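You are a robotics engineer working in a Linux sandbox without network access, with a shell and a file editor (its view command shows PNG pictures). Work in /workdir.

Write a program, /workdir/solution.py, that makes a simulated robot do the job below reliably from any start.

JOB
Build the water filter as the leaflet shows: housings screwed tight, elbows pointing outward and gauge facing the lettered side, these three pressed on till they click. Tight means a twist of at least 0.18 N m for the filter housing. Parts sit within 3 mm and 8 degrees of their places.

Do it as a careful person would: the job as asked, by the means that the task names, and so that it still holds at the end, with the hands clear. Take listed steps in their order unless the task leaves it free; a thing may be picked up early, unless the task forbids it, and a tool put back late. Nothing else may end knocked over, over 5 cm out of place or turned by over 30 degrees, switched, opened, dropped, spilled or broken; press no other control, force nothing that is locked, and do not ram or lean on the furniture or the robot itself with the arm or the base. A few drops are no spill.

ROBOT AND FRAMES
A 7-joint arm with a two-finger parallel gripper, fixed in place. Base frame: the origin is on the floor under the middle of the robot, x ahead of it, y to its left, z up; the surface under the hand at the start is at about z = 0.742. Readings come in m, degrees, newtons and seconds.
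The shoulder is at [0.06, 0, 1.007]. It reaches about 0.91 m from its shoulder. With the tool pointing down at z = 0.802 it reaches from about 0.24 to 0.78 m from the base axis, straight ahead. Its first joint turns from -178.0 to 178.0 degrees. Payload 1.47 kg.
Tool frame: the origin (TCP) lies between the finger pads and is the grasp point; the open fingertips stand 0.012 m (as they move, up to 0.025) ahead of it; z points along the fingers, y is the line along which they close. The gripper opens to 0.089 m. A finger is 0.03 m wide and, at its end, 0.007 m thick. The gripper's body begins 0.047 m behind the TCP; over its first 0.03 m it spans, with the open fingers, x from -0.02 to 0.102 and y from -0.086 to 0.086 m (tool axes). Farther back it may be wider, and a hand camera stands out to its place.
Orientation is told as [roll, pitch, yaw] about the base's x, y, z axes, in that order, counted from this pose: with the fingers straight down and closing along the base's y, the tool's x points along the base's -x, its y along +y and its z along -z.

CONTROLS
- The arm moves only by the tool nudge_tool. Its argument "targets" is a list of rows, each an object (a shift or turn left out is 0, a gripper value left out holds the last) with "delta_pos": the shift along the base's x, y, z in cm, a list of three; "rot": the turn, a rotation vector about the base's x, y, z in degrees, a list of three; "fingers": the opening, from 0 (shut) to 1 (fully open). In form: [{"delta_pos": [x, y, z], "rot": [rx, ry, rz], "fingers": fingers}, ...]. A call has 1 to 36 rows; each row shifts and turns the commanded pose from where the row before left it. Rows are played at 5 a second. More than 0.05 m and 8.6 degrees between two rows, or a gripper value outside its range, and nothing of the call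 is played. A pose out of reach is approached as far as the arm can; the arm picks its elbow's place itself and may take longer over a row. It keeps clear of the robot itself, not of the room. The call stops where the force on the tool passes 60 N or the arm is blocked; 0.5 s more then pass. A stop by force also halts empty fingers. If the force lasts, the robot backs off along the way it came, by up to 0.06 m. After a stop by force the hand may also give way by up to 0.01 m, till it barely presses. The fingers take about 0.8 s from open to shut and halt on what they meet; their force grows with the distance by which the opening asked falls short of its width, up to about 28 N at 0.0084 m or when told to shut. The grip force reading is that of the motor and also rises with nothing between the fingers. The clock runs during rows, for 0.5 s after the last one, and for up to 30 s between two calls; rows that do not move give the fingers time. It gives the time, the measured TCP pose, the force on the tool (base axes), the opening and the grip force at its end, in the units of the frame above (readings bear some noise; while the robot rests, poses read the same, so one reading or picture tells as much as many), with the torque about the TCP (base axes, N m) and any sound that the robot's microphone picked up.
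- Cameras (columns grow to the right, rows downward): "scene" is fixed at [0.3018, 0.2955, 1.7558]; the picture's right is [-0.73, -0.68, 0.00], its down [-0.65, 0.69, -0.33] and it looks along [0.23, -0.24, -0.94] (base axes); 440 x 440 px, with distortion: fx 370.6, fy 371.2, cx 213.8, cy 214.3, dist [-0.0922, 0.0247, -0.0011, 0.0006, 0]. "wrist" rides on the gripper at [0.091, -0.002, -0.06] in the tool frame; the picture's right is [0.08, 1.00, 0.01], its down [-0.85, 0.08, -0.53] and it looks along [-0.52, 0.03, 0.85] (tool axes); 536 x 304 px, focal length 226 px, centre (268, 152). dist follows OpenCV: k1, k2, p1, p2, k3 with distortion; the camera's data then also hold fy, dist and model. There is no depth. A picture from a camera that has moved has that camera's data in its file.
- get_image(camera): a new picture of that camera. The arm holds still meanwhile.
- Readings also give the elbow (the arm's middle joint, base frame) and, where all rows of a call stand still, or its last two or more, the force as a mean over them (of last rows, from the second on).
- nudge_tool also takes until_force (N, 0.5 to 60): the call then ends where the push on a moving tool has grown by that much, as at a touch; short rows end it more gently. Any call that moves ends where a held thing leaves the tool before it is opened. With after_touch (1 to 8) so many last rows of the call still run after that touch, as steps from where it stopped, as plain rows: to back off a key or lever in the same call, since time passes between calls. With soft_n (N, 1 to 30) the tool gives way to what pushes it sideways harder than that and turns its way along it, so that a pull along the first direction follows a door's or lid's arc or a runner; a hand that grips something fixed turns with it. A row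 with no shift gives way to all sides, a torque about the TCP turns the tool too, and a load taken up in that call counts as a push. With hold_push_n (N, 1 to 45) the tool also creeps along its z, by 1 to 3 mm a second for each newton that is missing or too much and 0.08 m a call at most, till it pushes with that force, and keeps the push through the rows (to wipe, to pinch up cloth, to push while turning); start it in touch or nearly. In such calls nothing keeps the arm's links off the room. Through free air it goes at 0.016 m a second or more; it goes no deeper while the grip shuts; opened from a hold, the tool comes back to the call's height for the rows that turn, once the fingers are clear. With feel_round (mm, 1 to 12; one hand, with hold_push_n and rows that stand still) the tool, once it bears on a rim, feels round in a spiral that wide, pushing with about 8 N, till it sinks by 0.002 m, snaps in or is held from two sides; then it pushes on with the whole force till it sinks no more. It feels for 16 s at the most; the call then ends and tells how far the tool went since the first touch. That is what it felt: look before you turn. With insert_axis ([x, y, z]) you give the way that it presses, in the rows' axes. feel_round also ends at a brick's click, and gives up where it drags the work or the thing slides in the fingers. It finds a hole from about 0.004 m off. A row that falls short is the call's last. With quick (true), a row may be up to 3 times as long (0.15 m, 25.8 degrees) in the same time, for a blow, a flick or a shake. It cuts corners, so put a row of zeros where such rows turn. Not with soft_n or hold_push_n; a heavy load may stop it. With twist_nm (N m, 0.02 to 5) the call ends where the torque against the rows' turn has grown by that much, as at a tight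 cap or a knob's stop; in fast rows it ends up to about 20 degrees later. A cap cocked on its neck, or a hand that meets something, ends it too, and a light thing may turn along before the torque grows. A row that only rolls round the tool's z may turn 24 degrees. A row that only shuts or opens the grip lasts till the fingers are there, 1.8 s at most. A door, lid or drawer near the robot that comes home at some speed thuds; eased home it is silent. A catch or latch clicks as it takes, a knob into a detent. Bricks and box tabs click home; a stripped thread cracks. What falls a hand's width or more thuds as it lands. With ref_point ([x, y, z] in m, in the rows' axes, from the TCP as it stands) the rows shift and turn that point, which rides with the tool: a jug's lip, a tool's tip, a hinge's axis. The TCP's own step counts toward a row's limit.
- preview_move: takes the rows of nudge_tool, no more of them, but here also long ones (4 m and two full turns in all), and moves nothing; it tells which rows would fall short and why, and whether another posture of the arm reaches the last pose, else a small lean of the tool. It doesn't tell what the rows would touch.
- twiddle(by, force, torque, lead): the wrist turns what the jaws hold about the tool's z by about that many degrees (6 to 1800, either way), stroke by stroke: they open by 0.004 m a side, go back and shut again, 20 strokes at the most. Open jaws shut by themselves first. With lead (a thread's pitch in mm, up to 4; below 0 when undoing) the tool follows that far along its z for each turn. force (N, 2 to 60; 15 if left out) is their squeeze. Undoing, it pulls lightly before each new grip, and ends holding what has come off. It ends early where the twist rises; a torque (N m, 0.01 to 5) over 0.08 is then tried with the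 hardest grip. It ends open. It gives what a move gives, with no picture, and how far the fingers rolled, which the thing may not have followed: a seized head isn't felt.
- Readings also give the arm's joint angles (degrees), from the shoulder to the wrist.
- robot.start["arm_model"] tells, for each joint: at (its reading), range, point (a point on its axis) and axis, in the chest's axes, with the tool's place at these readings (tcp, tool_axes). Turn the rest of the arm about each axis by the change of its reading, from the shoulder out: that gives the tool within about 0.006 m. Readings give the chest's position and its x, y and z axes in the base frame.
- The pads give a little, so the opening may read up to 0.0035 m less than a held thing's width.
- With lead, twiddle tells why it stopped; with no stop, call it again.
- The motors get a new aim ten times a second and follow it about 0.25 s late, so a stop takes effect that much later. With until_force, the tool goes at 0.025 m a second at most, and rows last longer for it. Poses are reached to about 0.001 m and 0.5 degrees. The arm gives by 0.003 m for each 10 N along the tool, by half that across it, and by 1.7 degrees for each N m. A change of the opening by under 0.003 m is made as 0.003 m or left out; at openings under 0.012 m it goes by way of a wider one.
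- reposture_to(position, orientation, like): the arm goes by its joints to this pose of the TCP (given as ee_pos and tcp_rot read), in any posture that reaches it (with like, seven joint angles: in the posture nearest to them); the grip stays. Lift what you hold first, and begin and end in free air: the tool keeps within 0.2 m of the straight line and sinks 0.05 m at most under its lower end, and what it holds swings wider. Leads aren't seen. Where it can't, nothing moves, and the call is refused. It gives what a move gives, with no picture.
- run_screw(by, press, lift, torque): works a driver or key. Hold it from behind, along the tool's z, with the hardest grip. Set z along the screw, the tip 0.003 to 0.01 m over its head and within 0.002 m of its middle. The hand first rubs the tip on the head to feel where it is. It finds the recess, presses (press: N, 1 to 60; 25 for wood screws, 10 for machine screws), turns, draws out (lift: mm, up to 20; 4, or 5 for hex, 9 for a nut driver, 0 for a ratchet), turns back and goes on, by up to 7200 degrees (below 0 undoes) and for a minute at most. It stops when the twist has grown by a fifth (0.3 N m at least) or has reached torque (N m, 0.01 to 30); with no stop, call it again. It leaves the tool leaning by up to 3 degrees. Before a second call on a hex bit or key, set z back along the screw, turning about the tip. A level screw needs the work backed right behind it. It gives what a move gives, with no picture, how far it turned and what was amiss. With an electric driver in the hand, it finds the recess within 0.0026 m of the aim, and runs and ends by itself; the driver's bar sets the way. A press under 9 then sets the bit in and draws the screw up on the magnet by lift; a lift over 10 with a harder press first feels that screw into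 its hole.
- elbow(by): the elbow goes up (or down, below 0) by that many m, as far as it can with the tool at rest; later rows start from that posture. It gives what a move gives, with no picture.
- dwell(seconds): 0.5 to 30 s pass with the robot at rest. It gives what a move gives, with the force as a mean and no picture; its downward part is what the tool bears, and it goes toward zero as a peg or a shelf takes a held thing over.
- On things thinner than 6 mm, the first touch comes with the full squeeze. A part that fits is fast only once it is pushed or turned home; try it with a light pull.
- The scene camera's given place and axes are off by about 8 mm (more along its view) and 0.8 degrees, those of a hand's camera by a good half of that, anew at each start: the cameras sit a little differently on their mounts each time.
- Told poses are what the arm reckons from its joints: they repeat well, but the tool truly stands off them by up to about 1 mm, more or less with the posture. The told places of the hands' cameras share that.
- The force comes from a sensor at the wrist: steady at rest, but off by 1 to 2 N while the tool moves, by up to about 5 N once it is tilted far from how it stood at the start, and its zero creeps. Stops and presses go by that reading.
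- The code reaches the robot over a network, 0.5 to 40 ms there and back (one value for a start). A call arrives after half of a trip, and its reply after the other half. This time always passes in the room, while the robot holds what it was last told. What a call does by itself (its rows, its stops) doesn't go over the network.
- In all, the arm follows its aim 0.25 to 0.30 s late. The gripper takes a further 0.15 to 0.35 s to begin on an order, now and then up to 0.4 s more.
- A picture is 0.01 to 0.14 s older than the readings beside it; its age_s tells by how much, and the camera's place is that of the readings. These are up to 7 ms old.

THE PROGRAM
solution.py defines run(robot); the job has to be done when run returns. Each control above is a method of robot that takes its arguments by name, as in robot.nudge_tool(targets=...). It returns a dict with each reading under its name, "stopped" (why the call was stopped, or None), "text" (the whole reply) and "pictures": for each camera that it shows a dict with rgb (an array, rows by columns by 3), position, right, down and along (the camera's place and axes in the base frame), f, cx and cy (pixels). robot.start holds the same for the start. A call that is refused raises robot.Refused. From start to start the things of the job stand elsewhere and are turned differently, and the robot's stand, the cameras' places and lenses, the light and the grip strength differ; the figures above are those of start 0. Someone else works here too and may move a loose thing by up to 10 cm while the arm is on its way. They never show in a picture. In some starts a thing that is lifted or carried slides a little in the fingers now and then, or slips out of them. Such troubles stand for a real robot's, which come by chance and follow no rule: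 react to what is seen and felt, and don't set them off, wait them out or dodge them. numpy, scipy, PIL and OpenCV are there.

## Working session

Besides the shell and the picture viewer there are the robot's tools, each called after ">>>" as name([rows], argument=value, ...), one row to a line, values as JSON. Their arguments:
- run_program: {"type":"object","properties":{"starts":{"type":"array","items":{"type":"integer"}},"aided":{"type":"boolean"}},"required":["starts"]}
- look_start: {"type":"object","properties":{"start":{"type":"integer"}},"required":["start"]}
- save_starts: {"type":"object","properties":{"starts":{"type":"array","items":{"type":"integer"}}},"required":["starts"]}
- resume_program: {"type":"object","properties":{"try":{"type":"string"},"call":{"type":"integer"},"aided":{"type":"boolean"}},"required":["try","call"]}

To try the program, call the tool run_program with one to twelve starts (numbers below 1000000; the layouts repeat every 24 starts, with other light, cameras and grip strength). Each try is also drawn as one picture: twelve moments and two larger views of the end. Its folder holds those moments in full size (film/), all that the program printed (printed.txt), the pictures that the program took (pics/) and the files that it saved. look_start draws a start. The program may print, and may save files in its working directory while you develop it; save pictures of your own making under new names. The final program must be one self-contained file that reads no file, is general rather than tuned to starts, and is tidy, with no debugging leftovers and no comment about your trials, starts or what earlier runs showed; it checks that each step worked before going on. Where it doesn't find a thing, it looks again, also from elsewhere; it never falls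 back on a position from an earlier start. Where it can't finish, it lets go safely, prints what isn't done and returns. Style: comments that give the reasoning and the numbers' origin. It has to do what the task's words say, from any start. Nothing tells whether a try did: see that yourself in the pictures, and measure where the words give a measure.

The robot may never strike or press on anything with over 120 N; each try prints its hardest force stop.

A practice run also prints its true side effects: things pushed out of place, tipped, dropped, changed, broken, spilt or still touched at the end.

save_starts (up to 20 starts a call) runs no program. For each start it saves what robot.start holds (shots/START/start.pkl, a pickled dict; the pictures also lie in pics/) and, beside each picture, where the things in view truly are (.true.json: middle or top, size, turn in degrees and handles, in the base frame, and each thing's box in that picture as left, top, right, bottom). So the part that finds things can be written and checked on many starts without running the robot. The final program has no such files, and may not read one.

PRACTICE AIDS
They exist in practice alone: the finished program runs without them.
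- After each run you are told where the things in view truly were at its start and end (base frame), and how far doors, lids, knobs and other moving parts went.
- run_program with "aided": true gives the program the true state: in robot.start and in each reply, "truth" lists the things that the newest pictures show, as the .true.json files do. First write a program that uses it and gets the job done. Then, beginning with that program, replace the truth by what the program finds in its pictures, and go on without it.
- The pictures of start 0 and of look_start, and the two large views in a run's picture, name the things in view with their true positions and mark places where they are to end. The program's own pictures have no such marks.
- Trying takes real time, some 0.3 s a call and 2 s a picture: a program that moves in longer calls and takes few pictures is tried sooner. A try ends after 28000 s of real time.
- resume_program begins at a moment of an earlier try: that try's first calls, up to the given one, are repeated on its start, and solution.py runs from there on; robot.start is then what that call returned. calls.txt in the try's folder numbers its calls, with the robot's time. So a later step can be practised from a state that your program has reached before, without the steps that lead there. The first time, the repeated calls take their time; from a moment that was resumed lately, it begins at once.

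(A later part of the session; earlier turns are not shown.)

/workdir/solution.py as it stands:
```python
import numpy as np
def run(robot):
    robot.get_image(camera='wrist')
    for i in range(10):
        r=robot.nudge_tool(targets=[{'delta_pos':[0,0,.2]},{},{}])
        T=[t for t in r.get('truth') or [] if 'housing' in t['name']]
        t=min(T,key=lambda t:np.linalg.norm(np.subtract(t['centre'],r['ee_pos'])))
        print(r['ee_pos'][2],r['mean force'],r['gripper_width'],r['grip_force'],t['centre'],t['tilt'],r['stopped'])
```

```bash
cd /workdir && cat src/d_arm.py src/e_bench.py
```

```text
# --------------------------------------------------------------------- arm

SHOULDER = np.array([0.06, 0.0, 1.007])
STIFFNESS = 1900.0      # N/m: what the arm and its servos give under a push from below
STILL = [{}, {}]        # rows that let the arm settle and give a mean force


def stretch(tool):
    """Distance from shoulder to wrist; the arm is straight at 0.648 m. By the
    arm model the wrist lies 0.247 m behind the TCP and 0.076 m to its side."""
    line = tool[:3, 3] - 0.247 * tool[:3, 2] - SHOULDER
    return np.hypot(line @ tool[:3, 2], np.linalg.norm(np.cross(line, tool[:3, 2])) - 0.076)


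def wrist_angle(tool):
    """The last joint's angle when the elbow is straight up."""
    return wrap(bearing(tool[:3, 3] - SHOULDER) - heading_of(tool))


def row(shift=(0, 0, 0), rotation=(0, 0, 0)):
    return {'delta_pos': [100 * float(s) for s in shift], 'rot': [float(r) for r in rotation]}


def rows_along(poses, step=0.035):
    rows = []
    for a, b in zip(poses, poses[1:]):
        shift, rotation = (b - a)[:3, 3], turn_between(a, b)
        count = int(max(np.linalg.norm(shift) / step, np.linalg.norm(rotation) / 8.4)) + 1
        rows += [row(shift / count, rotation / count)] * count
    return rows


class Arm:
    """The robot's controls and its latest readings."""

    def __init__(self, robot):
        self.robot, self.state = robot, robot.start
        # Rows move the commanded pose. The measured one scatters about it by
        # 0.4 mm, so moves are planned from a copy of the commanded one.
        self.aim = self.tool
        self.asked, self.clicks = self.opening, 0

    @property
    def tool(self):
        return pose(self.state['ee_pos'], turn('xyz', self.state['tcp_rot']) @ hand_axes(180))

    @property
    def opening(self):
        return self.state['gripper_width']

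    @property
    def holds(self):
        """Whether something keeps the fingers from the opening asked of them."""
        return self.opening > self.asked + MM

    @property
    def force(self):
        return np.array(self.state.get('mean force', self.state['contact_force']))

    @property
    def twist(self):
        return self.state['ft_torque'][2]

    @property
    def joints(self):
        return self.state['joint angles']

    def play(self, rows, **options):
        """Play any number of rows; gives the reason for a stop, if any."""
        for first in range(0, len(rows), 36):
            try:
                self.state = self.robot.nudge_tool(targets=rows[first:first + 36], **options)
            except self.robot.Refused as refusal:
                raise Trouble(f'a move was refused ({refusal})') from refusal
            self.clicks += any(word in str(self.state.get('heard')) for word in ('snap', 'click'))
            if self.state['stopped']:
                self.aim = self.tool
                if 'left the tool' in self.state['stopped']:
                    raise Trouble('a part slipped out of the fingers')
                return self.state['stopped']
        for done in rows:
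            self.aim = pose(self.aim[:3, 3] + np.divide(done.get('delta_pos', 0), 100),
                            spin(done.get('rot', (0, 0, 0))) @ self.aim[:3, :3])
        return None

    def follow(self, poses, step=0.035):
        """Move through free air."""
        stopped = self.play(rows_along([self.aim, *poses], step) + STILL)
        if stopped:
            raise Trouble(f'a move was stopped ({stopped})')
        # Let the copy drift toward the readings, lest errors add up.
        miss, twist = (self.tool - self.aim)[:3, 3], turn_between(self.aim, self.tool)
        share = 0.35 if np.linalg.norm(miss) < 1.5 * MM and np.linalg.norm(twist) < 1 else 1
        self.aim = pose(self.aim[:3, 3] + share * miss, spin(share * twist) @ self.aim[:3, :3])
        if np.linalg.norm(miss) > 0.015:
            raise Trouble('a pose is out of reach')

    def go(self, goal):
        """A short and gentle move."""
        self.follow([goal], step=0.012)

    def rise(self, height):
        self.go(shifted(self.aim, height * UP))

    def lower(self, goal, limit=3.5, step=2 * MM):
        """Go toward a pose until something is touched; tells whether it was.
        A stop takes 0.3 s, so 2 mm a row add about 5 N to the limit."""
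        return bool(self.play(rows_along([self.aim, goal], step), until_force=limit))

    def fingers(self, opening):
        self.asked = float(np.clip(opening, 0, WIDEST))
        self.play([{'fingers': self.asked / WIDEST}] + STILL)

    def sweep(self, goal):
        """Poses on the straight way to a goal, with the hand turning the way
        round that the last joint allows. It stops at 175 degrees, and the
        swing of the elbow makes up for some more."""
        start = self.aim
        first = self.joints[6] + wrap(wrist_angle(start) - self.joints[6])
        last = first + wrap(wrist_angle(goal) - first)
        if abs(last) > 188:
            last = wrap(last)
        yaw = bearing(goal[:3, 3] - SHOULDER) - bearing(start[:3, 3] - SHOULDER) + first - last
        rest = turn_between(start, pose(axes=turn('z', -yaw)) @ goal)
        count = int(max(gap(start, goal) / 0.025, (abs(yaw) + np.linalg.norm(rest)) / 8)) + 1
        return [pose(start[:3, 3] + t * (goal - start)[:3, 3],
                     turn('z', t * yaw) @ spin(t * rest) @ start[:3, :3])
                for t in np.linspace(0, 1, count + 1)]

    def raise_elbow(self):
        """The elbow keeps any sideways swing that it has taken on, and would
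        sink toward the table with time."""
        if abs(self.joints[2]) > 30 and abs(wrist_angle(self.tool)) < 150:
            with contextlib.suppress(self.robot.Refused):
                self.state = self.robot.elbow(by=0.3)
                self.aim = self.tool

    def unwind(self):
        """Take on the plain posture with the elbow up; this needs free air."""
        if abs(self.joints[2]) > 30:
            like = [bearing(self.tool[:3, 3] - SHOULDER), 0, 0, 110, 0, 70, wrist_angle(self.tool)]
            with contextlib.suppress(self.robot.Refused):
                self.state = self.robot.reposture_to(
                    position=self.state['ee_pos'], orientation=self.state['tcp_rot'],
                    like=[float(angle) for angle in like])
                self.aim = self.tool


class Press:
    """A push straight down, from a hand that just touches.

    The bending arm turns half of a plain push into a sideways one, which
    would drag the loose head. So the push is built up in steps that cancel
    the sideways force, and it is taken back along the same line."""

    def __init__(self, arm):
        arm.play(STILL)
        self.arm, self.zero = arm, arm.force
        self.travel, self.clicks = np.zeros(3), arm.clicks
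        # Measured: 0.38 mm toward the shoulder for each mm down pushes straight.
        self.slant = 0.38 * unit((SHOULDER - arm.tool[:3, 3]) * [1, 1, 0])

    def __enter__(self):
        return self

    def __exit__(self, *_):
        self.arm.play([row(-self.travel / 6)] * 6 + STILL)

    @property
    def force(self):
        return self.arm.force - self.zero

    def build_up(self, newtons):
        """Push until the force is reached or something clicks."""
        for _ in range(25):
            if self.arm.clicks > self.clicks or self.force[2] > newtons - 1:
                return
            down = min(2.5 * MM, (newtons - self.force[2]) / STIFFNESS)
            aside = np.clip(0.2 * MM * self.force * [1, 1, 0], -1.5 * MM, 1.5 * MM)
            shift = down * (self.slant - UP) + aside
            self.travel += shift
            if self.arm.play([row(shift)] + STILL + STILL):
                return


# ------------------------------------------------------------------- bench

@dataclass(eq=False)
class Part:
    kind: Kind
    pose: np.ndarray            # where it was last known to be
    seat: np.ndarray = None     # its seat on the head, while it is there
    fast: bool = False          # screwed or clicked on: lifting it would lift the head
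    lost: bool = False          # it has fallen, or was not where it was thought to be


class Relief:
    """The heights of what stands on the table, on a grid."""

    STEP, CORNER, CELLS = 2.5 * MM, np.array([0.1, -0.8]), (360, 640)

    def __init__(self, table):
        self.height = np.full(self.CELLS, table, np.float32)
        self.widened = {}

    def cells(self, points):
        cells = np.round((points[:, :2] - self.CORNER) / self.STEP)
        return np.clip(cells, 0, np.subtract(self.CELLS, 1)).astype(np.int32)

    def points(self):
        places = self.CORNER + self.STEP * np.indices(self.CELLS).reshape(2, -1).T
        return np.c_[places, self.height.ravel()]

    def add(self, points):
        """Fill the points' convex hull up to the highest of them."""
        mask = np.zeros(self.CELLS, np.uint8)
        cv2.fillConvexPoly(mask, cv2.convexHull(self.cells(points)[:, ::-1].copy()), 1)
        np.maximum(self.height, points[:, 2].max(), out=self.height, where=mask > 0)

    def under(self, points, margin=0.0):
        """The greatest height within `margin` of each point."""
        if margin not in self.widened:
            width = 2 * round(margin / self.STEP) + 1
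            self.widened[margin] = cv2.dilate(
                self.height, cv2.getStructuringElement(cv2.MORPH_ELLIPSE, (width, width)))
        return self.widened[margin][tuple(self.cells(points).T)]

    def shortfall(self, points, margin):
        """How far the points have to rise to be clear."""
        return (self.under(points, margin) - points[:, 2]).max()

    def room(self, points):
        """The level distance by which the points are clear, in coarse steps."""
        return next((margin for margin in (0.04, 0.02, 0.01, 0.005, 0.0025)
                     if self.shortfall(points, margin) < 0), 0)


class Bench:
    """What is known of the table: the head, the trays and the parts."""

    def __init__(self, head, size):
        self.head, self.size = head, size
        self.table = head[2, 3] - HEAD_HEIGHT * size
        self.trays, self.parts = [], []
        self.bumps = []         # places where a finger has met something unseen

    def on_head(self, seat):
        """The pose of a seat, which is given in the head's millimetres."""
        return self.head @ pose(seat[:3, 3] * self.size, seat[:3, :3])

    def move_head(self, frame):
        self.head = frame
        for part in self.parts:
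            if part.seat is not None:
                part.pose = self.on_head(part.seat)

    def hull(self, part):
        return apply(scaled(part.pose, self.size), part.kind.shape.hull)

    def neighbours(self, frame, reach, but=None):
        """The parts near a frame, as (shape, pose in that frame's millimetres)."""
        back = np.linalg.inv(scaled(frame, self.size))
        return [(part.kind.shape, back @ scaled(part.pose, self.size)) for part in self.parts
                if part is not but and gap(part.pose, frame) < reach]

    def seen_head(self):
        """The head's shape, less what the parts hide."""
        return HEAD.covered_by(self.neighbours(self.head, 0.18))

    def seen(self, part):
        """A part's shape, less what the head and other parts hide."""
        head = np.linalg.inv(scaled(part.pose, self.size)) @ scaled(self.head, self.size)
        return part.kind.shape.covered_by([(FITTINGS, head), *self.neighbours(part.pose, 0.12, part)])

    def ground(self):
        """The relief of all that a part can rest on."""
        relief = Relief(self.table)
        for corners in self.trays:
            relief.add(corners - (TRAY_RIM - TRAY_FLOOR) * UP)
        relief.add(apply(scaled(self.head, self.size), CORNERS))
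        return relief

    def relief(self, without=None):
        """The relief of all that the hand has to keep clear of."""
        relief, head = self.ground(), scaled(self.head, self.size)
        for corners in self.trays:
            for a, b, c in zip(np.roll(corners, 1, 0), corners, np.roll(corners, -1, 0)):
                # The rim is 6 mm thick, and its bends cut off the corners.
                inward, onward = unit(a - b), unit(c - b)
                relief.add(np.array([b, c, c + 0.006 * inward, b + 0.006 * inward]))
                relief.add(np.array([b, b + 0.024 * inward, b + 0.024 * onward]))
        for piece in FITTINGS.solids:
            relief.add(apply(head, Shape([piece]).hull))
        for points in self.bumps:
            relief.add(points)
        for part in self.parts:
            if part is not without:
                for piece in part.kind.shape.solids:
                    relief.add(apply(scaled(part.pose, self.size), Shape([piece]).hull))
        return relief

    def overhang(self, points):
        """The shift along y that brings points back over the table. A wall may
        stand where it ends, which is at least 15 mm past the trays."""
        ends = np.vstack(self.trays)[:, 1]
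        return (max(0.0, ends.min() - 0.015 - points[:, 1].min())
                + min(0.0, ends.max() + 0.015 - points[:, 1].max()))

    def cost(self, tool, opening, relief):
        """How awkward a pose of the hand is."""
        if strain(tool) > AWKWARD:
            return np.inf
        points = apply(tool, hand_points(round(opening, 3)))
        room = relief.room(points)
        return strain(tool) + abs(self.overhang(points)) / MM + (0.012 / room if room else np.inf)


# ---------------------------------------------------------------- planning

AWKWARD = 12        # the greatest cost that is tried
PLAY = 0.014        # by how much the fingers open wider than what they take
TILTS = (0, 8, -8, 16, -16, 24, -24)    # past -30 the camera would meet the table

# The tool's pose in the part's frame, the part's width between the pads, and
# the way in which the part is to rest when it is put down again.
Grip = namedtuple('Grip', 'tool width rest')


def strain(tool):
    """What a pose costs in reach, in lean and in turning of the wrist."""
    reach = stretch(shifted(tool, 0.05 * UP))
    if not 0.25 < reach < 0.636:
        return np.inf
    return (max(0.0, reach - 0.6) / 0.01 + min(2.0, (180 - lean(tool)) / 15)
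            + (wrist_angle(tool) / (140 if lean(tool) > 140 else 30)) ** 2)


def cheapest(options, cost):
    """The option of least cost, or None if all are too awkward."""
    costs = [cost(option) for option in options]
    return options[np.argmin(costs)] if min(costs, default=np.inf) < AWKWARD else None


def grip_at(kind, size, tips, axes, rest):
    """The grip with the fingertips at `tips`, centred on what is between the pads."""
    x, y, z = ((size * kind.shape.hull - tips) @ axes).T
    across = y[(abs(x) < HALF_FINGER) & (z > -0.025) & (z < 0.002)]
    width, middle = np.ptp(across), (across.min() + across.max()) / 2
    return Grip(pose(tips + axes @ [0, middle, -tip_reach(width)], axes), width, rest)


def standing_grips(kind, size, sides, tilts):
    """Grips on a standing part, with the camera toward its bearings `sides`."""
    grips = []
    # A low part can be taken off centre, which keeps the fingers off a tray's rim.
    offsets = (0, 7 * MM, -7 * MM) if kind.tips < 5 else (0,)
    for side, tilt, offset in itertools.product(sides, tilts, offsets):
        # A tilted finger's lower corner is the one at the fingertips' height.
        height = kind.tips * size + HALF_FINGER * abs(np.sin(np.radians(tilt)))
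        if kind.height * size - height + offset * np.tan(np.radians(tilt)) > 4.5 * MM:
            tips = turn('z', side) @ [offset, 0, height]
            grips.append(grip_at(kind, size, tips, hand_axes(side, tilt), UPRIGHT))
    return grips


def lying_grips(kind, size, axes, righting):
    """Grips across the axis of a part that does not stand. One that is
    `righting` has the camera toward the part's top, since only the camera's
    side of the hand can be raised far. It gains a quarter turn at the most."""
    down, fallen = -axes[2], lean(axes)
    waist = kind.waist * size * UP
    height = (size * kind.shape.hull @ down).max() - waist @ down
    ways = [(side, fallen) for side in (range(0, 360, 30) if fallen > 150 else [bearing(down)])]
    if not righting:
        ways.append((bearing(down) + 180, -fallen))
    grips = []
    for (side, angle), tilt, deepest in itertools.product(
            ways, (-24, -16, -8) if righting else TILTS, (0.012, 0.005)):
        depth = min(deepest, height - 1.5 * MM - HALF_FINGER * abs(np.sin(np.radians(tilt))))
        raised = turn('y', 90) @ turn('z', -side) if fallen > 150 else UPRIGHT
        grips.append(grip_at(kind, size, waist + depth * down, hand_axes(side, angle + tilt),
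                             raised if righting else axes))
    return grips


def useful_grips(kind, size, axes):
    """Grips that mount a standing part, or that raise a fallen one."""
    if lean(axes) > 15:
        return lying_grips(kind, size, axes, righting=True)
    if kind.side is None:
        return standing_grips(kind, size, range(0, 360, 10), (0, 8, -8, 16, 24))
    # Leaning toward the camera keeps the wrist off the housings.
    return standing_grips(kind, size, [kind.side], (-8, -16))


def other_grips(kind, size, axes):
    """Grips that only serve to put a part somewhere better."""
    if lean(axes) > 15:
        return lying_grips(kind, size, axes, righting=False)
    sides = range(0, 360, 10 if kind.side is None else 90)
    return standing_grips(kind, size, sides, (*TILTS, 36))


def plan_grip(bench, part, grips, over=None):
    """The best of the grips or None; with it, the hand has to reach `over` too."""
    relief = bench.relief(without=part)

    def cost(grip):
        tips = apply(grip.tool, tip_reach(grip.width) * UP)
        off_centre = np.linalg.norm(tips[:2]) / 0.01 if part.kind.tips < 5 else 0
        then = 0 if over is None else strain(facing(part.kind, over, grip) @ grip.tool)
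        return bench.cost(part.pose @ grip.tool, grip.width + PLAY, relief) + off_centre + then / 2

    return cheapest(grips(part.kind, bench.size, part.pose[:3, :3]), cost)


def facing(kind, seat, grip):
    """A round part's seat is turned so that the camera is behind the head,
    which leaves the last joint in the middle of its range."""
    return yawed(seat, 90 - heading_of(grip.tool)) if kind.side is None else seat


def plan_parking(bench, part, grip):
    """Where on a tray to put a held part so that it is easy to take again."""
    kind, relief = part.kind, bench.relief(without=part)
    rest, floor = resting(kind, grip.rest, bench.size), bench.table + TRAY_FLOOR
    then = useful_grips(kind, bench.size, grip.rest)[0]
    if kind.side is None and lean(rest) < 15:
        then = standing_grips(kind, bench.size, [heading_of(grip.tool)], [0])[0]
    spots = relief.points().reshape(*Relief.CELLS, 3)[::10, ::10].reshape(-1, 3)
    spots = spots[(abs(spots[:, 2] - floor) < MM) & (relief.under(spots, 0.02) < floor + MM)]
    # A finger's corner may stand out under a part that is laid over.
    raised = max(0.0, MM - apply(rest @ grip.tool, hand_points(round(grip.width, 3)))[:, 2].min())

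    def cost(place):
        room = relief.room(apply(scaled(place, bench.size), kind.shape.hull) + MM * UP)
        if not room:
            return np.inf
        return (bench.cost(shifted(place @ grip.tool, raised * UP), grip.width + PLAY, relief)
                + bench.cost(place @ then.tool, then.width + PLAY, relief)
                + 0.02 / room + gap(place, part.pose) / 0.1) / 3

    place = cheapest([pose(spot, turn('z', yaw)) @ rest
                      for spot in spots for yaw in range(0, 360, 20)], cost)
    if place is None:
        raise Trouble(f'there is no room to put the {kind.name} down')
    return place


def plan_dragging(bench, part, opening):
    """The pose that puts one fingertip on a hemmed-in part, and the shift that
    draws the part into the open."""
    relief, hull = bench.relief(without=part), bench.hull(part)
    top = np.array([*(hull.min(0) + hull.max(0))[:2] / 2, hull[:, 2].max()])
    # Rubber clings to the tray as it does to the pad, so the finger's corner
    # is hooked into the washer's hole.
    tilt, corner = (25, -HALF_FINGER) if part.kind is WASHER else (0, 0)
    tip = pose((-corner, -opening / 2 - 0.0035, -tip_reach(opening)))
    tool = cheapest([pose(top, hand_axes(heading, tilt)) @ tip for heading in range(0, 360, 10)],
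                    lambda tool: bench.cost(shifted(tool, 3 * MM * UP), opening, relief))
    low = np.ptp(hull[:, 2]) < np.ptp(hull[:, :2], axis=0).max() or lean(part.pose) > 45
    if tool is None or not low:     # a tall part would tip over
        raise Trouble(f'there is no room to take the {part.kind.name}')
    free = ndimage.distance_transform_edt(relief.height < hull[:, 2].min() + 3 * MM)
    shift = max(circle(0.03, 0, 16), key=lambda shift: np.minimum(
        free[tuple(relief.cells(top + np.outer([0.3, 0.6, 1], shift)).T)], 24).sum()
        - 50 * np.linalg.norm(top + shift - bench.head[:3, 3]))
    return tool, shift
```

```bash
cd /workdir && cat src/f_job.py
```

```text
# ----------------------------------------------------------------- looking

HOME = pose((0.45, 0.0, 1.06), hand_axes(0))
TABLE_GUESS = 0.742     # as given, to 1 cm; it only begins the search for the head
LOOK_DOWN = hand_axes(0, 28)    # the camera looks 31 degrees toward the fingers
# A true match bears out 0.55 to 1 of its outline, a chance one less than half.
FAIR, CLEAR = 0.48, 0.75


class Scout:
    """Moves the hand about and keeps the bench up to date by its camera."""

    def __init__(self, robot):
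        self.arm = Arm(robot)
        self.mount = np.eye(4)      # the camera's true seat against its told one
        self.bench = None
        self.held, self.grip = None, None

    def look(self):
        picture = self.arm.robot.get_image(camera='wrist')['pictures']['wrist']
        return View(picture, self.arm.tool, self.arm.opening, self.mount)

    def go_home(self):
        """Rise over everything and come to the middle before turning the hand."""
        arm = self.arm
        arm.rise(max(0.0, 1.0 - arm.tool[2, 3]))
        axes = turn('z', -bearing(arm.tool[:3, 3] - SHOULDER)) @ arm.tool[:3, :3]
        arm.follow(arm.sweep(pose(HOME[:3, 3], axes)))
        arm.follow(arm.sweep(HOME))
        arm.unwind()

    def travel(self, goal):
        """Go to a pose, passing 25 mm over whatever stands in the way."""
        arm, bench = self.arm, self.bench
        points = hand_points(round(arm.opening, 3))
        if self.held:
            load = scaled(np.linalg.inv(self.grip.tool), bench.size)
            points = np.vstack([points, apply(load, self.held.kind.shape.hull)])
        relief, way = bench.relief(without=self.held), arm.sweep(goal)
        for step in way[1:-1]:
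            step[1, 3] += bench.overhang(apply(step, points))
        need = np.array([step[2, 3] + max(0.0, 0.025 + relief.shortfall(apply(step, points), 0.02))
                         for step in way])
        # Climb at once to the greatest height needed; sink a step after the need.
        need = np.maximum.accumulate(need[::-1])[::-1]
        for step, height in zip(way, ndimage.maximum_filter1d(need, 3)):
            step[2, 3] = height
        arm.follow([way[0], *way, way[-1], goal])

    def hover(self, part, tool):
        """The pose straight over `tool` at which the fingers just clear a part."""
        tips = apply(tool, finger_boxes(self.arm.opening).reshape(-1, 3))[:, 2].min()
        return shifted(tool, max(0.0, self.bench.hull(part)[:, 2].max() + 0.014 - tips) * UP)

    def views_from(self, places):
        """Pictures straight down, from 10 cm over the tallest parts."""
        views = []
        self.arm.fingers(0)         # shut fingers hide the least
        for x, y in places:
            self.arm.follow(self.arm.sweep(pose((x, y, 1.04), LOOK_DOWN)))
            views.append(self.look())
        return views

    def overview(self, spread):
        """Two rows of pictures from tray to tray; they stand 0.3 m to either side."""
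        bench = self.bench
        x, y, _ = np.mean(bench.trays, (0, 1)) if bench.trays else bench.head[:3, 3]
        across = y + np.linspace(-0.29, 0.29, 4)
        return self.views_from([(x - 0.04 - spread, y) for y in across]
                               + [(x - 0.04 + spread, y) for y in across[::-1]])

    def measure_head(self, x):
        """Find the head, feel its height and calibrate the camera on it."""
        arm = self.arm
        found = [(view, *find_head(view, HEAD, TABLE_GUESS + HEAD_HEIGHT * MM))
                 for view in self.views_from([(x, -0.14), (x, 0.2), (x, 0.03)])]
        _, score, head, size = max(found, key=lambda f: f[1])
        if score < 0.6:
            raise Trouble('the filter head is not to be seen')
        sightings = [(view, frame, own_size) for view, own_score, frame, own_size in found
                     if own_score > 0.85 * score and gap(frame, head) < 0.01]
        middle, behind = apply(scaled(head, size), [0, 25, 0]), bearing(head[:3, 1])
        arm.follow(arm.sweep(pose((*middle[:2], 1.0), hand_axes(behind))))
        for side, tilt, height in ((140, 0, 0.09), (75, 18, 0.16), (-75, 18, 0.16),
                                   (-140, 0, 0.09), (0, 25, 0.12), (0, 0, 0.09)):
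            arm.follow(arm.sweep(pose(middle + height * UP, hand_axes(behind + side, tilt))))
            view = self.look()
            frame, score = refit(HEAD, head, size, [view], (7, 7, 3, 0.7, 0.7, 2))
            if score > 0.6:
                sightings.append((view, frame, size))
        if score <= 0.6:
            raise Trouble('the filter head is no longer where it was')
        # The face between the first two dots is bare.
        bare = apply(scaled(frame, size), [-PITCH / 2, -5, 0]) + tip_reach(0) * UP
        arm.follow([pose(bare + height * UP, hand_axes(behind)) for height in (0.06, 0.025)])
        if not arm.lower(shifted(arm.tool, -0.05 * UP), step=1.4 * MM):
            raise Trouble('the filter head is not to be felt')
        top = arm.tool[2, 3] - tip_reach(0)
        arm.follow([pose((*bare[:2], 1.0), hand_axes(behind))])
        mount, head, size = calibrate(sightings, top)
        if min(agreement(HEAD, head, size, [view])[0] for view, _, _ in sightings) < 0.6:
            raise Trouble('the pictures of the filter head do not agree')
        self.mount, self.bench = mount, Bench(head, size)

    def find(self, kind, count, views, spots):
        """The poses of `count` parts of a kind, on spots that no known part takes."""
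        bench = self.bench
        spots = spots[bench.relief(parts_only=True).under(spots) < spots[:, 2] + 2 * MM]
        found = search(kind, bench.size, views, spots, [UPRIGHT])
        if sum(score > CLEAR for score, _ in found) < count:
            # With more ways to match by chance, a lying part has to match better.
            lying = search(kind, bench.size, views, spots, kind.rests)
            found = apart(found + [(score - 0.06, frame) for score, frame in lying], kind, bench.size)
        if sum(score > FAIR for score, _ in found) < count:
            raise Trouble(f'the {kind.name} is not to be seen')
        return [frame for _, frame in found[:count]]

    def find_parts(self, views):
        """Find the trays and all fifteen parts; gives the cartridges' kinds in
        the order of the head's dots."""
        bench, size = self.bench, self.bench.size
        floor = bench.table + TRAY_FLOOR
        spots = Relief(floor).points()
        spots = spots[(abs(spots - bench.head[:3, 3]) < [0.3, 0.55, 1]).all(1)]
        # The caps and the housings are the easiest to see; each mark one tray.
        for kind in (CAP, HOUSING):
            frames = self.find(kind, 3, views, spots)
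            bench.parts += [Part(kind, frame) for frame in frames]
            middle = np.mean(frames, 0)[:2, 3]
            bench.trays.append(find_tray(views, np.array([*middle, bench.table + TRAY_RIM])))
        spots = bench.spots()
        for kind, count in ((WASHER, 3), (INLET, 1), (GAUGE, 1), (ANY_CARTRIDGE, 3), (OUTLET, 1)):
            try:
                frames = self.find(kind, count, views, spots[abs(spots[:, 2] - floor) < MM])
            except Trouble:
                frames = self.find(kind, count, views, spots)
            bench.parts += [Part(kind, frame) for frame in frames]
        probe, axis = CARTRIDGES['black'].shape, np.outer(np.arange(0, 70, 2), UP)
        cartridges = [part for part in bench.parts if part.kind is ANY_CARTRIDGE]
        shades = [shade(views, probe.covered_by(bench.neighbours(part.pose, 0.3, part)),
                        scaled(part.pose, size), axis, 'black') for part in cartridges]
        for part, name in zip(cartridges, colour_names(shades)):
            part.kind = CARTRIDGES[name]
        dots = [shade(views, HEAD, scaled(bench.head, size), dot[None], 'dark') for dot in DOTS]
        return [CARTRIDGES[name] for name in colour_names(dots)]

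    def survey(self):
        """Find the whole kit, looking from other places if need be."""
        for x, spread in ((0.5, 0.05), (0.44, 0.09), (0.56, 0.02)):
            try:
                self.go_home()
                self.measure_head(x)
                return self.find_parts(self.overview(spread))
            except Trouble as trouble:
                print(f'Looking again: {trouble}.')
        raise Trouble('the kit was not found complete')

    def take_stock(self, views):
        """Find the head and the loose parts again after something went amiss."""
        bench, size, shape = self.bench, self.bench.size, self.bench.seen_head()
        near = nearest(views, bench.head[:3, 3])
        guesses = [bench.head] + [find_head(view, shape, bench.head[2, 3])[1] for view in near]
        head, score = max((refit(shape, bench.levelled(guess), size, near, (4, 4, 0, 0, 0, 3))
                           for guess in guesses if guess is not None), key=lambda f: f[1])
        if score < 0.6:
            raise Trouble('the filter head is not to be seen')
        bench.move_head(bench.levelled(head))
        for part in bench.parts:
            if part.seat is None and not part.lost:
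                frame, score = fit(bench.seen(part), part.pose, size, nearest(views, part.pose[:3, 3]),
                                   (4, 4, 0, 0, 0, part.yaw_slack))
                part.pose, part.lost = (part.pose, True) if score < FAIR else (frame, False)

    def track_head(self, view):
        """The head is loose, so it is found anew in each picture that is acted on."""
        bench = self.bench
        frame, score = refit(bench.seen_head(), bench.head, bench.size, [view],
                             (3, 3, 0.3, 0.1, 0.1, 3))
        if score < 0.6:
            raise Trouble('the filter head is no longer where it was')
        if gap(frame, bench.head) < 2 * MM:     # within one picture's error
            frame = 0.65 * frame + 0.35 * bench.head
        bench.move_head(bench.levelled(frame))

    def track_loose(self, part, view):
        """Check a part where it was last seen, and refine its pose."""
        size, rock = self.bench.size, 0 if part.stands else 2
        frame, score = refit(self.bench.seen(part), part.pose, size, [view],
                             (4, 4, 0.3, rock, rock, part.yaw_slack))
        if score < FAIR:
            part.lost = True
            raise Trouble(f'the {part.kind.name} is no longer where it was')
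        part.pose = right_way_round(part.kind, frame, size, [view])

    def track_load(self, view, slack):
        """The held part's pose and agreement, with the slack counted at the pads."""
        self.held.pose = view.tool @ np.linalg.inv(self.grip.tool)
        pads = view.tool @ pose((tip_reach(self.grip.width) - 0.008) * UP)
        return refit(self.bench.seen(self.held), self.held.pose, self.bench.size, [view], slack, pads)

    def check_load(self, view, limit):
        """One picture shows that the load has slid, but not which way along the
        line of sight. So a part that has is put down and taken afresh."""
        frame, score = self.track_load(view, (4, 0.5, 0, 0, 3, 0))
        if score < 0.4 or gap(frame, self.held.pose) > limit:
            raise Trouble(f'the {self.held.kind.name} has slid in the fingers')


# ---------------------------------------------------------------- handling

class Handler(Scout):
    """Picks parts up, and turns them until they can be mounted."""

    def approach(self, part, grip):
        """Look at a part from just above; tells whether the grip still suits it."""
        planned = part.pose
        self.arm.fingers(grip.width + PLAY)
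        self.travel(self.hover(part, planned @ grip.tool))
        self.arm.raise_elbow()
        self.track_loose(part, self.look())
        return gap(planned, part.pose) < 4 * MM and np.linalg.norm(turn_between(planned, part.pose)) < 12

    def take(self, part, grip):
        """Close the fingers on a part that the hand is over."""
        arm, goal = self.arm, part.pose @ grip.tool
        arm.go(self.hover(part, goal))
        if arm.lower(goal, step=3 * MM):
            if arm.tool[2, 3] > goal[2, 3] + 2.5 * MM:
                self.bench.bumps += [apply(arm.tool, tip) for tip in fingertips(arm.opening)]
                raise Trouble(f'the fingers met something at the {part.kind.name}')
            arm.rise(1.5 * MM)
        # Some 8 N hold the rubber washer and leave its hole round.
        arm.fingers(grip.width - 4.5 * MM if part.kind is WASHER else 0)
        if not arm.holds or abs(arm.opening - grip.width) > 4.5 * MM:
            arm.fingers(grip.width + PLAY)
            part.lost = True
            raise Trouble(f'the fingers missed the {part.kind.name}')
        self.held, self.bench.bumps = part, []
        # The fingers have centred the part between them; the picture shows the rest.
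        self.grip = grip._replace(tool=shifted(grip.tool, (arm.tool - goal)[2, 3] * part.pose[2, :3]))
        frame, _ = self.track_load(self.look(), (0.6, 0.3, 0, 0, 0, 0))
        self.grip = grip._replace(tool=np.linalg.inv(frame) @ arm.tool)

    def let_go(self, frame):
        """Leave the held part at the given pose and rise clear of it."""
        part, self.held = self.held, None
        part.pose = frame
        self.arm.fingers(self.arm.opening + 0.01)
        self.arm.go(self.hover(part, self.arm.aim))

    def park(self):
        """Put the held part down on a free place of a tray."""
        place = plan_parking(self.bench, self.held, self.grip)
        self.travel(shifted(place @ self.grip.tool, 0.025 * UP))
        self.arm.lower(shifted(place @ self.grip.tool, -0.012 * UP), step=1.4 * MM)
        self.let_go(place)

    def drag_clear(self, part):
        """Draw a part that the fingers can't get round into the open."""
        arm = self.arm
        arm.fingers(0.045)
        tool, shift = plan_dragging(self.bench, part, arm.opening)
        self.travel(shifted(tool, 0.02 * UP))
        self.track_loose(part, self.look())
        arm.lower(shifted(tool, -0.008 * UP), step=MM)
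        push = shifted(arm.aim, -4 / STIFFNESS * UP)
        arm.play(rows_along([arm.aim, push, shifted(push, shift)], 2 * MM), until_force=15)
        arm.rise(0.025)
        part.lost = True

    def fetch(self, part, over):
        """Get a part into the hand by a grip that can bring it to the pose `over`."""
        bench = self.bench
        for _ in range(10):
            grip = plan_grip(bench, part, useful_grips, over if part.stands else None)
            final = grip and part.stands
            grip = grip or plan_grip(bench, part, other_grips)
            if not grip:
                self.drag_clear(part)
                raise Trouble(f'the {part.kind.name} had to be drawn clear first')
            if self.approach(part, grip):
                self.take(part, grip)
                if final:
                    return
                self.park()
        raise Trouble(f'the {part.kind.name} does not come to stand right')


# ---------------------------------------------------------------- building

# Where else to try when a part meets its peg's top, in mm along and across the
# line of sight. A picture tells least along that line, so it comes first.
OFFSETS = ((0, 0), (1.5, 0), (-1.5, 0), (0, 1.5), (0, -1.5), (3, 0), (-3, 0))
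THREAD_PITCH = 3.0      # mm, by how far a housing sinks in one turn
TIGHT = 0.3             # N m: the 0.18 asked for, with room for the sensor's error


class Builder(Handler):
    """Puts the filter together."""

    def line_up(self, seat, height):
        """Hold the load's foot `height` mm over its seat, by a picture of both."""
        arm, bench = self.arm, self.bench

        def goal():
            return shifted(bench.on_head(seat) @ self.grip.tool, height * bench.size * UP)

        for _ in range(4):
            if gap(goal(), arm.tool) > 0.015:
                self.travel(goal())
            elif arm.lower(goal(), step=4 * MM):
                raise Trouble(f'the {self.held.kind.name} met something over its seat')
            view = self.look()
            self.check_load(view, 2.2 * MM)
            self.track_head(view)
            if gap(goal(), arm.tool) < 3 * MM and np.linalg.norm(turn_between(goal(), arm.tool)) < 3:
                return
        raise Trouble(f'the {self.held.kind.name} does not come to rest over its seat')

    def put_on(self, seat, offsets):
        """Slide the held part over its peg and leave it there."""
        arm, bench, part = self.arm, self.bench, self.held
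        kind, size = part.kind, bench.size
        seat = facing(kind, seat, self.grip)
        if kind is HOUSING:
            self.line_up(seat, entry(kind))
        for offset in itertools.islice(offsets, len(OFFSETS)):
            self.line_up(seat, kind.peg + 14)
            home = bench.on_head(seat) @ self.grip.tool
            home = shifted(home, turn('z', heading_of(home)) @ [*offset, 0] * MM)
            arm.go(shifted(home, (kind.peg + 5) * size * UP))
            # A close fit rubs with up to 8 N as it centres itself; the washer,
            # held lightly, would give way in the fingers before that.
            arm.lower(shifted(home, (kind.short - 3) * size * UP), 3.5 if kind is WASHER else 10, MM)
            if arm.tool[2, 3] - home[2, 3] < size * (kind.peg + kind.short) / 2:
                if kind is WASHER:
                    self.check_load(self.look(), 4 * MM)
                part.seat = seat
                return self.let_go(shifted(bench.on_head(seat), kind.short * size * UP))
            arm.rise(0.008)
        raise Trouble(f'the {kind.name} does not go onto its seat')

    def height_over_seat(self, part, views):
        """How many mm a part on its peg is short of its seat, or None if it
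        isn't on it. Since the peg centres it, one picture gives that to 0.5 mm."""
        bench, kind = self.bench, part.kind
        part.pose = seat = bench.on_head(part.seat)
        if kind is WASHER:
            return 0.0 if rings_spigot(views[0], scaled(seat, bench.size)) else None
        frame, score = refit(bench.seen(part), seat, bench.size, views,
                             (0.4, 0.4, 4, 0, 0, kind.yaw_slack))
        frame = right_way_round(kind, frame, bench.size, views)
        # Of the 8 degrees allowed, 2 are left for the picture's error.
        if score < 0.42 or np.linalg.norm(turn_between(seat, frame)) > 6:
            return None
        part.pose = frame
        return (frame - seat)[2, 3] / bench.size

    def inspect(self, part):
        """Look at a part on its peg, if need be from several sides; gives its
        height over the seat, with the hand left just above it."""
        bench, kind = self.bench, part.kind
        grip = useful_grips(kind, bench.size, UPRIGHT)[0]
        for yaw, higher in ((0, 0), (0, 0.03), (12, 0.06)):
            tool = bench.on_head(yawed(facing(kind, part.seat @ unturned(part), grip), yaw)) @ grip.tool
            self.travel(shifted(self.hover(part, tool), higher * UP))
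            view = self.look()
            self.track_head(view)
            height = self.height_over_seat(part, [view])
            if height is not None:
                return height
        if not part.fast:
            part.seat, part.lost = None, True
        raise Trouble(f'the {kind.name} does not sit right')
```

```bash
cd /workdir && sed -n '/def put_on/,$p' old/v1/f_job.py; cat dev/debug.py; cat dev/build.sh dev/lg dev/calls dev/ed.py
```

```text
# ======================= development recorder (not part of the final file)
import pickle, time, traceback
np.set_printoptions(precision=1, suppress=True, linewidth=200)
_L = []; _V = []; _S = {}
def log(*a): _L.append(' '.join(str(x) for x in a))
def _true(t, size):
    yaw = t['yaw'] + (180 if 'inlet' in t['name'] else -90 if 'gauge' in t['name'] else 0)
    P = pose([*t['centre'][:2], t['foot_top_z'][0]], turn('z', yaw))
    if 'elbow' in t['name']: P = P @ pose([-4.8 * size, 0, 0])
    if 'head' in t['name']: P = P @ pose([0, -23.2 * size, HEAD_HEIGHT * size])
    return P
def _err(name, P, size):
    T = [t for t in _S.get('truth') or [] if t['name'] == name]
    if not T: return ''
    t = min(T, key=lambda t: np.linalg.norm((_true(t, size) - P)[:3, 3])); Q = _true(t, size)
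    yaw = wrap(bearing(P[:3, 0]) - bearing(Q[:3, 0])) if any(w in name for w in ('head', 'elbow', 'gauge')) else 0
    return f" ERR {np.r_[(P - Q)[:3, 3] * 1e3, yaw]} tilt {t['tilt']}/{lean(P):.1f}"
class _Rec:
    def __init__(s, r): s.r = r; s.start = r.start; s.Refused = r.Refused; s.n = 0
    def __getattr__(s, name):
        def f(**k):
            s.n += 1
            try: r = getattr(s.r, name)(**k)
            except s.Refused as e: log('    #', s.n, name, 'REFUSED', e); raise
            if name == 'get_image': _S['truth'] = r.get('truth'); _S['pic'] = list(r['pictures'].values())[0]; _S['n'] = s.n
            elif 'ee_pos' in r:
                o = {a: b for a, b in k.items() if a not in ('targets', 'position', 'orientation', 'like')}
                ex = [l[:150] for l in r['text'].split('\n') if not l.startswith(('t:', 'ee_pos', 'tcp_rot', 'contact_force:', 'ft_torque:', 'gripper_w', 'grip_force', 'joint', 'elbow', 'chest', 'mean', 'truth'))]
                log('    #', s.n, f"t{r['t']}", name[:3], len(k.get('targets', [])), o or '', r['ee_pos'], r['tcp_rot'], 'F', r.get('mean force', r['contact_force']), 'T', r['ft_torque'], 'w', r['gripper_width'], r['grip_force'], 'q3,7', r['joint angles'][2], r['joint angles'][6], ex or '')
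            B = _S.get('builder')
            if B and B.held and r.get('truth'):
                tool = pose(r['ee_pos'], turn('xyz', r['tcp_rot']) @ hand_axes(180)) if 'ee_pos' in r else B.arm.tool
                T = [t for t in r['truth'] if t['name'] == B.held.kind.name]
                if T:
                    t = min(T, key=lambda t: np.linalg.norm(tool[:3, 3] - t['centre'])); c = apply(np.linalg.inv(tool), t['centre']) * 1e3
                    if _S.get('inhand') is not None and np.linalg.norm(c - _S['inhand']) > 2.2: log('   TRUE SLIDE call', s.n, name, c - _S['inhand'], 'tilt', t['tilt'], 'yaw', t['yaw'])
                    _S['inhand'] = c
            else: _S['inhand'] = None
            return r
        return f
def _hook(name):
    f = getattr(Builder, name)
    def g(self, *a, **k):
        _S['builder'] = self; b = self.bench; part = next((x for x in a if isinstance(x, Part)), self.held); grip = self.grip
        before = part.pose.copy() if part else None; head = b.head.copy() if b else None
        if not name.startswith(('track', 'look')): log('>' if name == 'mount_part' else ' ', name, part.kind.name if part else a[0].name if a and isinstance(a[0], Kind) else '', f'(call {self.arm.robot.n})')
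        if name == 'mount_part': _S.setdefault('states', {})[self.arm.robot.n] = (self.mount, b.head, b.size, b.trays, [(p.kind.name, p.pose.copy(), p.seat) for p in b.parts])
        try: r = f(self, *a, **k)
        except Trouble as e:
            if not hasattr(e, 'seen'): e.seen = 1; log('  !!', name, f'v{len(_V) - 1}', 'score %.2f' % _S.get('score', 0), e)
            raise
        b = self.bench; v = f'v{len(_V) - 1}'; sc = '%.2f' % _S.get('score', 0) + ('/%.2f' % r if name == 'track_load' else '')
        if name == 'look':
            _V.append(dict(pic=_S['pic'], truth=_S['truth'], n=_S['n'], tool=r.tool, w=r.opening, mount=self.mount, head=head, size=b and b.size, trays=b and b.trays,
                           parts=b and [(p.kind.name, p.pose.copy(), p.seat) for p in b.parts], held=self.held and b.parts.index(self.held), grip=self.held and tuple(self.grip)))
        elif name == 'track_head': log('   head', v, sc, 'moved', np.r_[(b.head - head)[:2, 3] * 1e3, turn_between(head, b.head)[2]], _err('filter head', b.head, b.size))
        elif name == 'track_load':
            A, B = np.linalg.inv(grip.tool), np.linalg.inv(self.grip.tool)
            log('   load', v, part.kind.name, sc, 'slid', (B - A)[:3, 3] * 1e3, turn_between(A, B), _err(part.kind.name, part.pose, b.size))
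        elif name == 'track_loose': log('   loose', v, part.kind.name, sc, 'moved', (part.pose - before)[:3, 3] * 1e3, _err(part.kind.name, part.pose, b.size))
        elif name == 'inspect': log('   seat', v, part.kind.name, sc, 'off', r[:3, 3] * 1e3, turn_between(np.eye(4), r), _err(part.kind.name, part.pose, b.size))
        elif name == 'measure_head': log('   mount', self.mount[:3, 3] * 1e3, turn_between(np.eye(4), self.mount), 'size %.4f' % (b.size * 1e3), _err('filter head', b.head, b.size))
        elif name == 'find_parts':
            _S['truth'] = self.arm.robot.start.get('truth')
            for p in b.parts: log('   found', p.kind.name, p.pose[:3, 3] * 1e3, _err(p.kind.name, p.pose, b.size))
            log('   trays', [np.linalg.norm(t[1:3] - t[:2], axis=1) * 1e3 for t in b.trays])
        elif name == 'find_again': log('   refound', part.kind.name, part.pose[:3, 3] * 1e3, _err(part.kind.name, part.pose, b.size))
        return r
    setattr(Builder, name, g)
for _n in [n for n in vars(Builder) if not n.startswith('_') and callable(getattr(Builder, n)) and n not in ('travel',)]: _hook(_n)
_refit = refit
def refit(*a, **k):
    r = _refit(*a, **k); _S['score'] = r[1]; return r
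_run = run
def run(robot):
    t0 = time.process_time(); rec = _Rec(robot)
    try: _run(rec)
    except Exception: print(traceback.format_exc()[-700:]); log(traceback.format_exc())
    log('END calls', rec.n, 'pictures', len(_V), 'cpu', round(time.process_time() - t0))
    open('log.txt', 'w').write('\n'.join(_L) + '\n')
    for v in _V: v['pic'] = {k: x for k, x in v['pic'].items() if k != 'rgb'}
    pickle.dump(dict(views=_V, states=_S.get('states')), open('views.pkl', 'wb'))
#!/bin/sh
cd /workdir; cat src/*.py > solution.py; for f in "$@"; do cat dev/$f.py >> solution.py; done; python -c "import solution"
#!/bin/sh
grep -v '^    #' /workdir/runs/$1/log.txt | grep -v -E '^  [a-z]|^   found' | sed 's/\[ *-\?0\. *-\?0\. *-\?0\.\]//; s/ tilt 0\/0.[0-9]//; s/  */ /g; s/ 0\. \]/]/' | cut -c1-${2:-150}
#!/usr/bin/env python
import sys,glob,re
for l in open(glob.glob(f'/workdir/runs/{sys.argv[1]}/log.txt')[-1]):
    m=re.match(r'    # (\d+) ',l)
    if m and int(sys.argv[2])<=int(m[1])<=int(sys.argv[3]):
        l=re.sub(r" t[\d.]+ nud| q3,7 \S+|[,'{}]",'',l[6:]).replace('0.','.'); print(l.strip()[:int(sys.argv[4]) if len(sys.argv)>4 else 135])
def sub(f,a,b,n=1):
    f=f'/workdir/src/{f}.py' if '/' not in f else f
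    s=open(f).read(); assert s.count(a)>=1,(f,a); open(f,'w').write(s.replace(a,b) if n==0 else s.replace(a,b,n))
def between(f,a,b,new):
    f=f'/workdir/src/{f}.py' if '/' not in f else f
    s=open(f).read(); i=s.index(a); j=s.index(b,i) if b else len(s); open(f,'w').write(s[:i]+new+s[j:])
```

```bash
cd /workdir && grep -n "    def \|^def \|^class " old/v1/f_job.py; sed -n '/def screw_down/,$p' old/v1/f_job.py
```

```text
7:class Builder:
10:    def __init__(self, robot):
18:    def look(self):
22:    def go_home(self):
29:    def overview(self, x):
38:    def measure_head(self, views):
71:    def find_parts(self, views):
77:        def find(kind, count, spots):
103:    def survey(self):
114:    def track_head(self, view):
123:    def track_load(self, view):
138:    def track_loose(self, part, view):
147:    def find_again(self, part):
164:    def travel(self, goal):
182:    def take(self, part, grip):
205:    def let_go(self):
211:    def park(self):
222:    def line_up(self, seat, height):
224:        def goal():
240:    def slide_on(self, seat, peg, rest):
256:    def inspect(self, part, seat):
272:    def screw_down(self, part, seat):
297:    def tighten(self, zero):
307:    def click_home(self, part, seat):
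321:    def mount_once(self, part, seat):
351:    def mount_part(self, kind, seat):
368:def steps(cartridges):
382:def run(robot):
    def screw_down(self, part, seat):
        """Turn a housing that stands on its thread until it is tight."""
        arm, bench = self.arm, self.bench
        knob = grip_on(HOUSING, bench.size, 0, 0)
        foot = part.pose[2, 3]
        for _ in range(6):
            # Wind the open hand back, then turn clockwise as far as the wrist goes.
            axis = bench.on_head(seat)[:3, 3]
            start = pose((*axis[:2], foot + 0.002), turn('z', bearing(axis - SHOULDER) + 140)) @ knob.tool
            arm.follow(arm.sweep(start))
            self.track_head(self.look())
            start[:2, 3] = bench.on_head(seat)[:2, 3]
            arm.go(start)
            zero, before = arm.twist, arm.tool[2, 3]
            arm.fingers(0)
            lead = -3 * bench.size * 10 / 360 * UP
            snug = arm.play([row(lead, -10 * UP)] * 26, twist_nm=0.07)
            tight = snug and self.tighten(zero)
            foot += arm.tool[2, 3] - before
            part.pose[2, 3] = foot
            self.let_go()
            if tight:
                return
        raise Trouble('a filter housing does not get tight')

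    def tighten(self, zero):
        arm = self.arm
        with Press(arm) as press:
            press.build_up(22)
            for _ in range(20):
                arm.play([row(rotation=-2 * UP)] + STILL)
                if arm.twist - zero > 0.3:
                    return True
        return False

    def click_home(self, part, seat):
        """Press on a push fit with the shut fingers until it clicks."""
        arm, bench = self.arm, self.bench
        arm.fingers(0)
        top = bench.hull(part)[:, 2].max()
        axes = hand_axes(heading_of(arm.tool))
        touch = pose((*bench.on_head(seat)[:2, 3], top + tip_reach(0)) + 0.003 * axes[:, 0], axes)
        arm.go(shifted(touch, 0.008 * UP))
        if not arm.lower(shifted(touch, -0.004 * UP), step=MM):
            raise Trouble(f'the {part.kind.name} is not to be felt')
        with Press(arm) as press:
            press.build_up(50)
        return press.clicked

    def mount_once(self, part, seat):
        bench, kind = self.bench, part.kind
        for _ in range(4):
            grip = plan_mounting(bench, part, seat)
            if grip:
                break
            self.take(part, plan_turning(bench, part))
            self.park()
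        self.take(part, grip)
        if kind.side is None:
            seat = yawed(seat, 90 - heading_of(grip.tool))
        if kind is WASHER:
            self.slide_on(seat, SPIGOT_TOP, COLLAR_TOP - kind.tips)
        elif kind is CAP:
            self.slide_on(seat, 8, 0)
        elif kind is HOUSING:
            self.line_up(seat, 120 * bench.size)
            self.slide_on(seat, 12, 6.5)
        elif kind.side is None:
            self.slide_on(seat, 17, 0)
        else:
            self.slide_on(seat, 13, 1.5)
        self.let_go()
        if kind is HOUSING:
            self.screw_down(part, seat)
        self.inspect(part, seat)
        if kind.side is not None:
            self.click_home(part, seat)
            self.inspect(part, seat)

    def mount_part(self, kind, seat):
        bench = self.bench
        part = min((p for p in bench.parts if p.kind is kind and p.seat is None),
                   key=lambda p: gap(p.pose, bench.head))
        for _ in range(3):
            try:
                return self.mount_once(part, seat)
            except Trouble as trouble:
                print(f'Trying again: {trouble}.')
                if self.held and self.arm.opening > self.grip.width - 1.5 * MM:
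                    self.park()
                else:
                    self.let_go()
                    self.find_again(part)
        raise Trouble(f'the {kind.name} could not be mounted')


def steps(cartridges):
    """The leaflet's order, as (kind, seat on the head)."""
    # The sockets farthest from a part's tray come first, so that nothing is
    # carried over what has just been mounted.
    sockets = list(zip(SOCKETS, cartridges))
    return ([(WASHER, pose(at)) for at, _ in sockets[::-1]]
            + [(kind, pose(at + 9 * UP)) for at, kind in sockets[::-1]]
            + [(CAP, pose(at + 93 * UP)) for at, _ in sockets[::-1]]
            + [(HOUSING, pose(at)) for at, _ in sockets]
            + [(INLET, pose(INLET_PIN, turn('z', 180))),
               (OUTLET, pose(OUTLET_PIN)),
               (GAUGE, pose(GAUGE_PIN, turn('z', -90)))])


def run(robot):
    builder = Builder(robot)
    try:
        for kind, seat in steps(builder.survey()):
            builder.mount_part(kind, seat)
        builder.travel(shifted(builder.arm.tool, (-0.05, 0, 0.15)))
        print('The filter is built.')
    except Trouble as trouble:
        print(f'Not done: {trouble}.')
```

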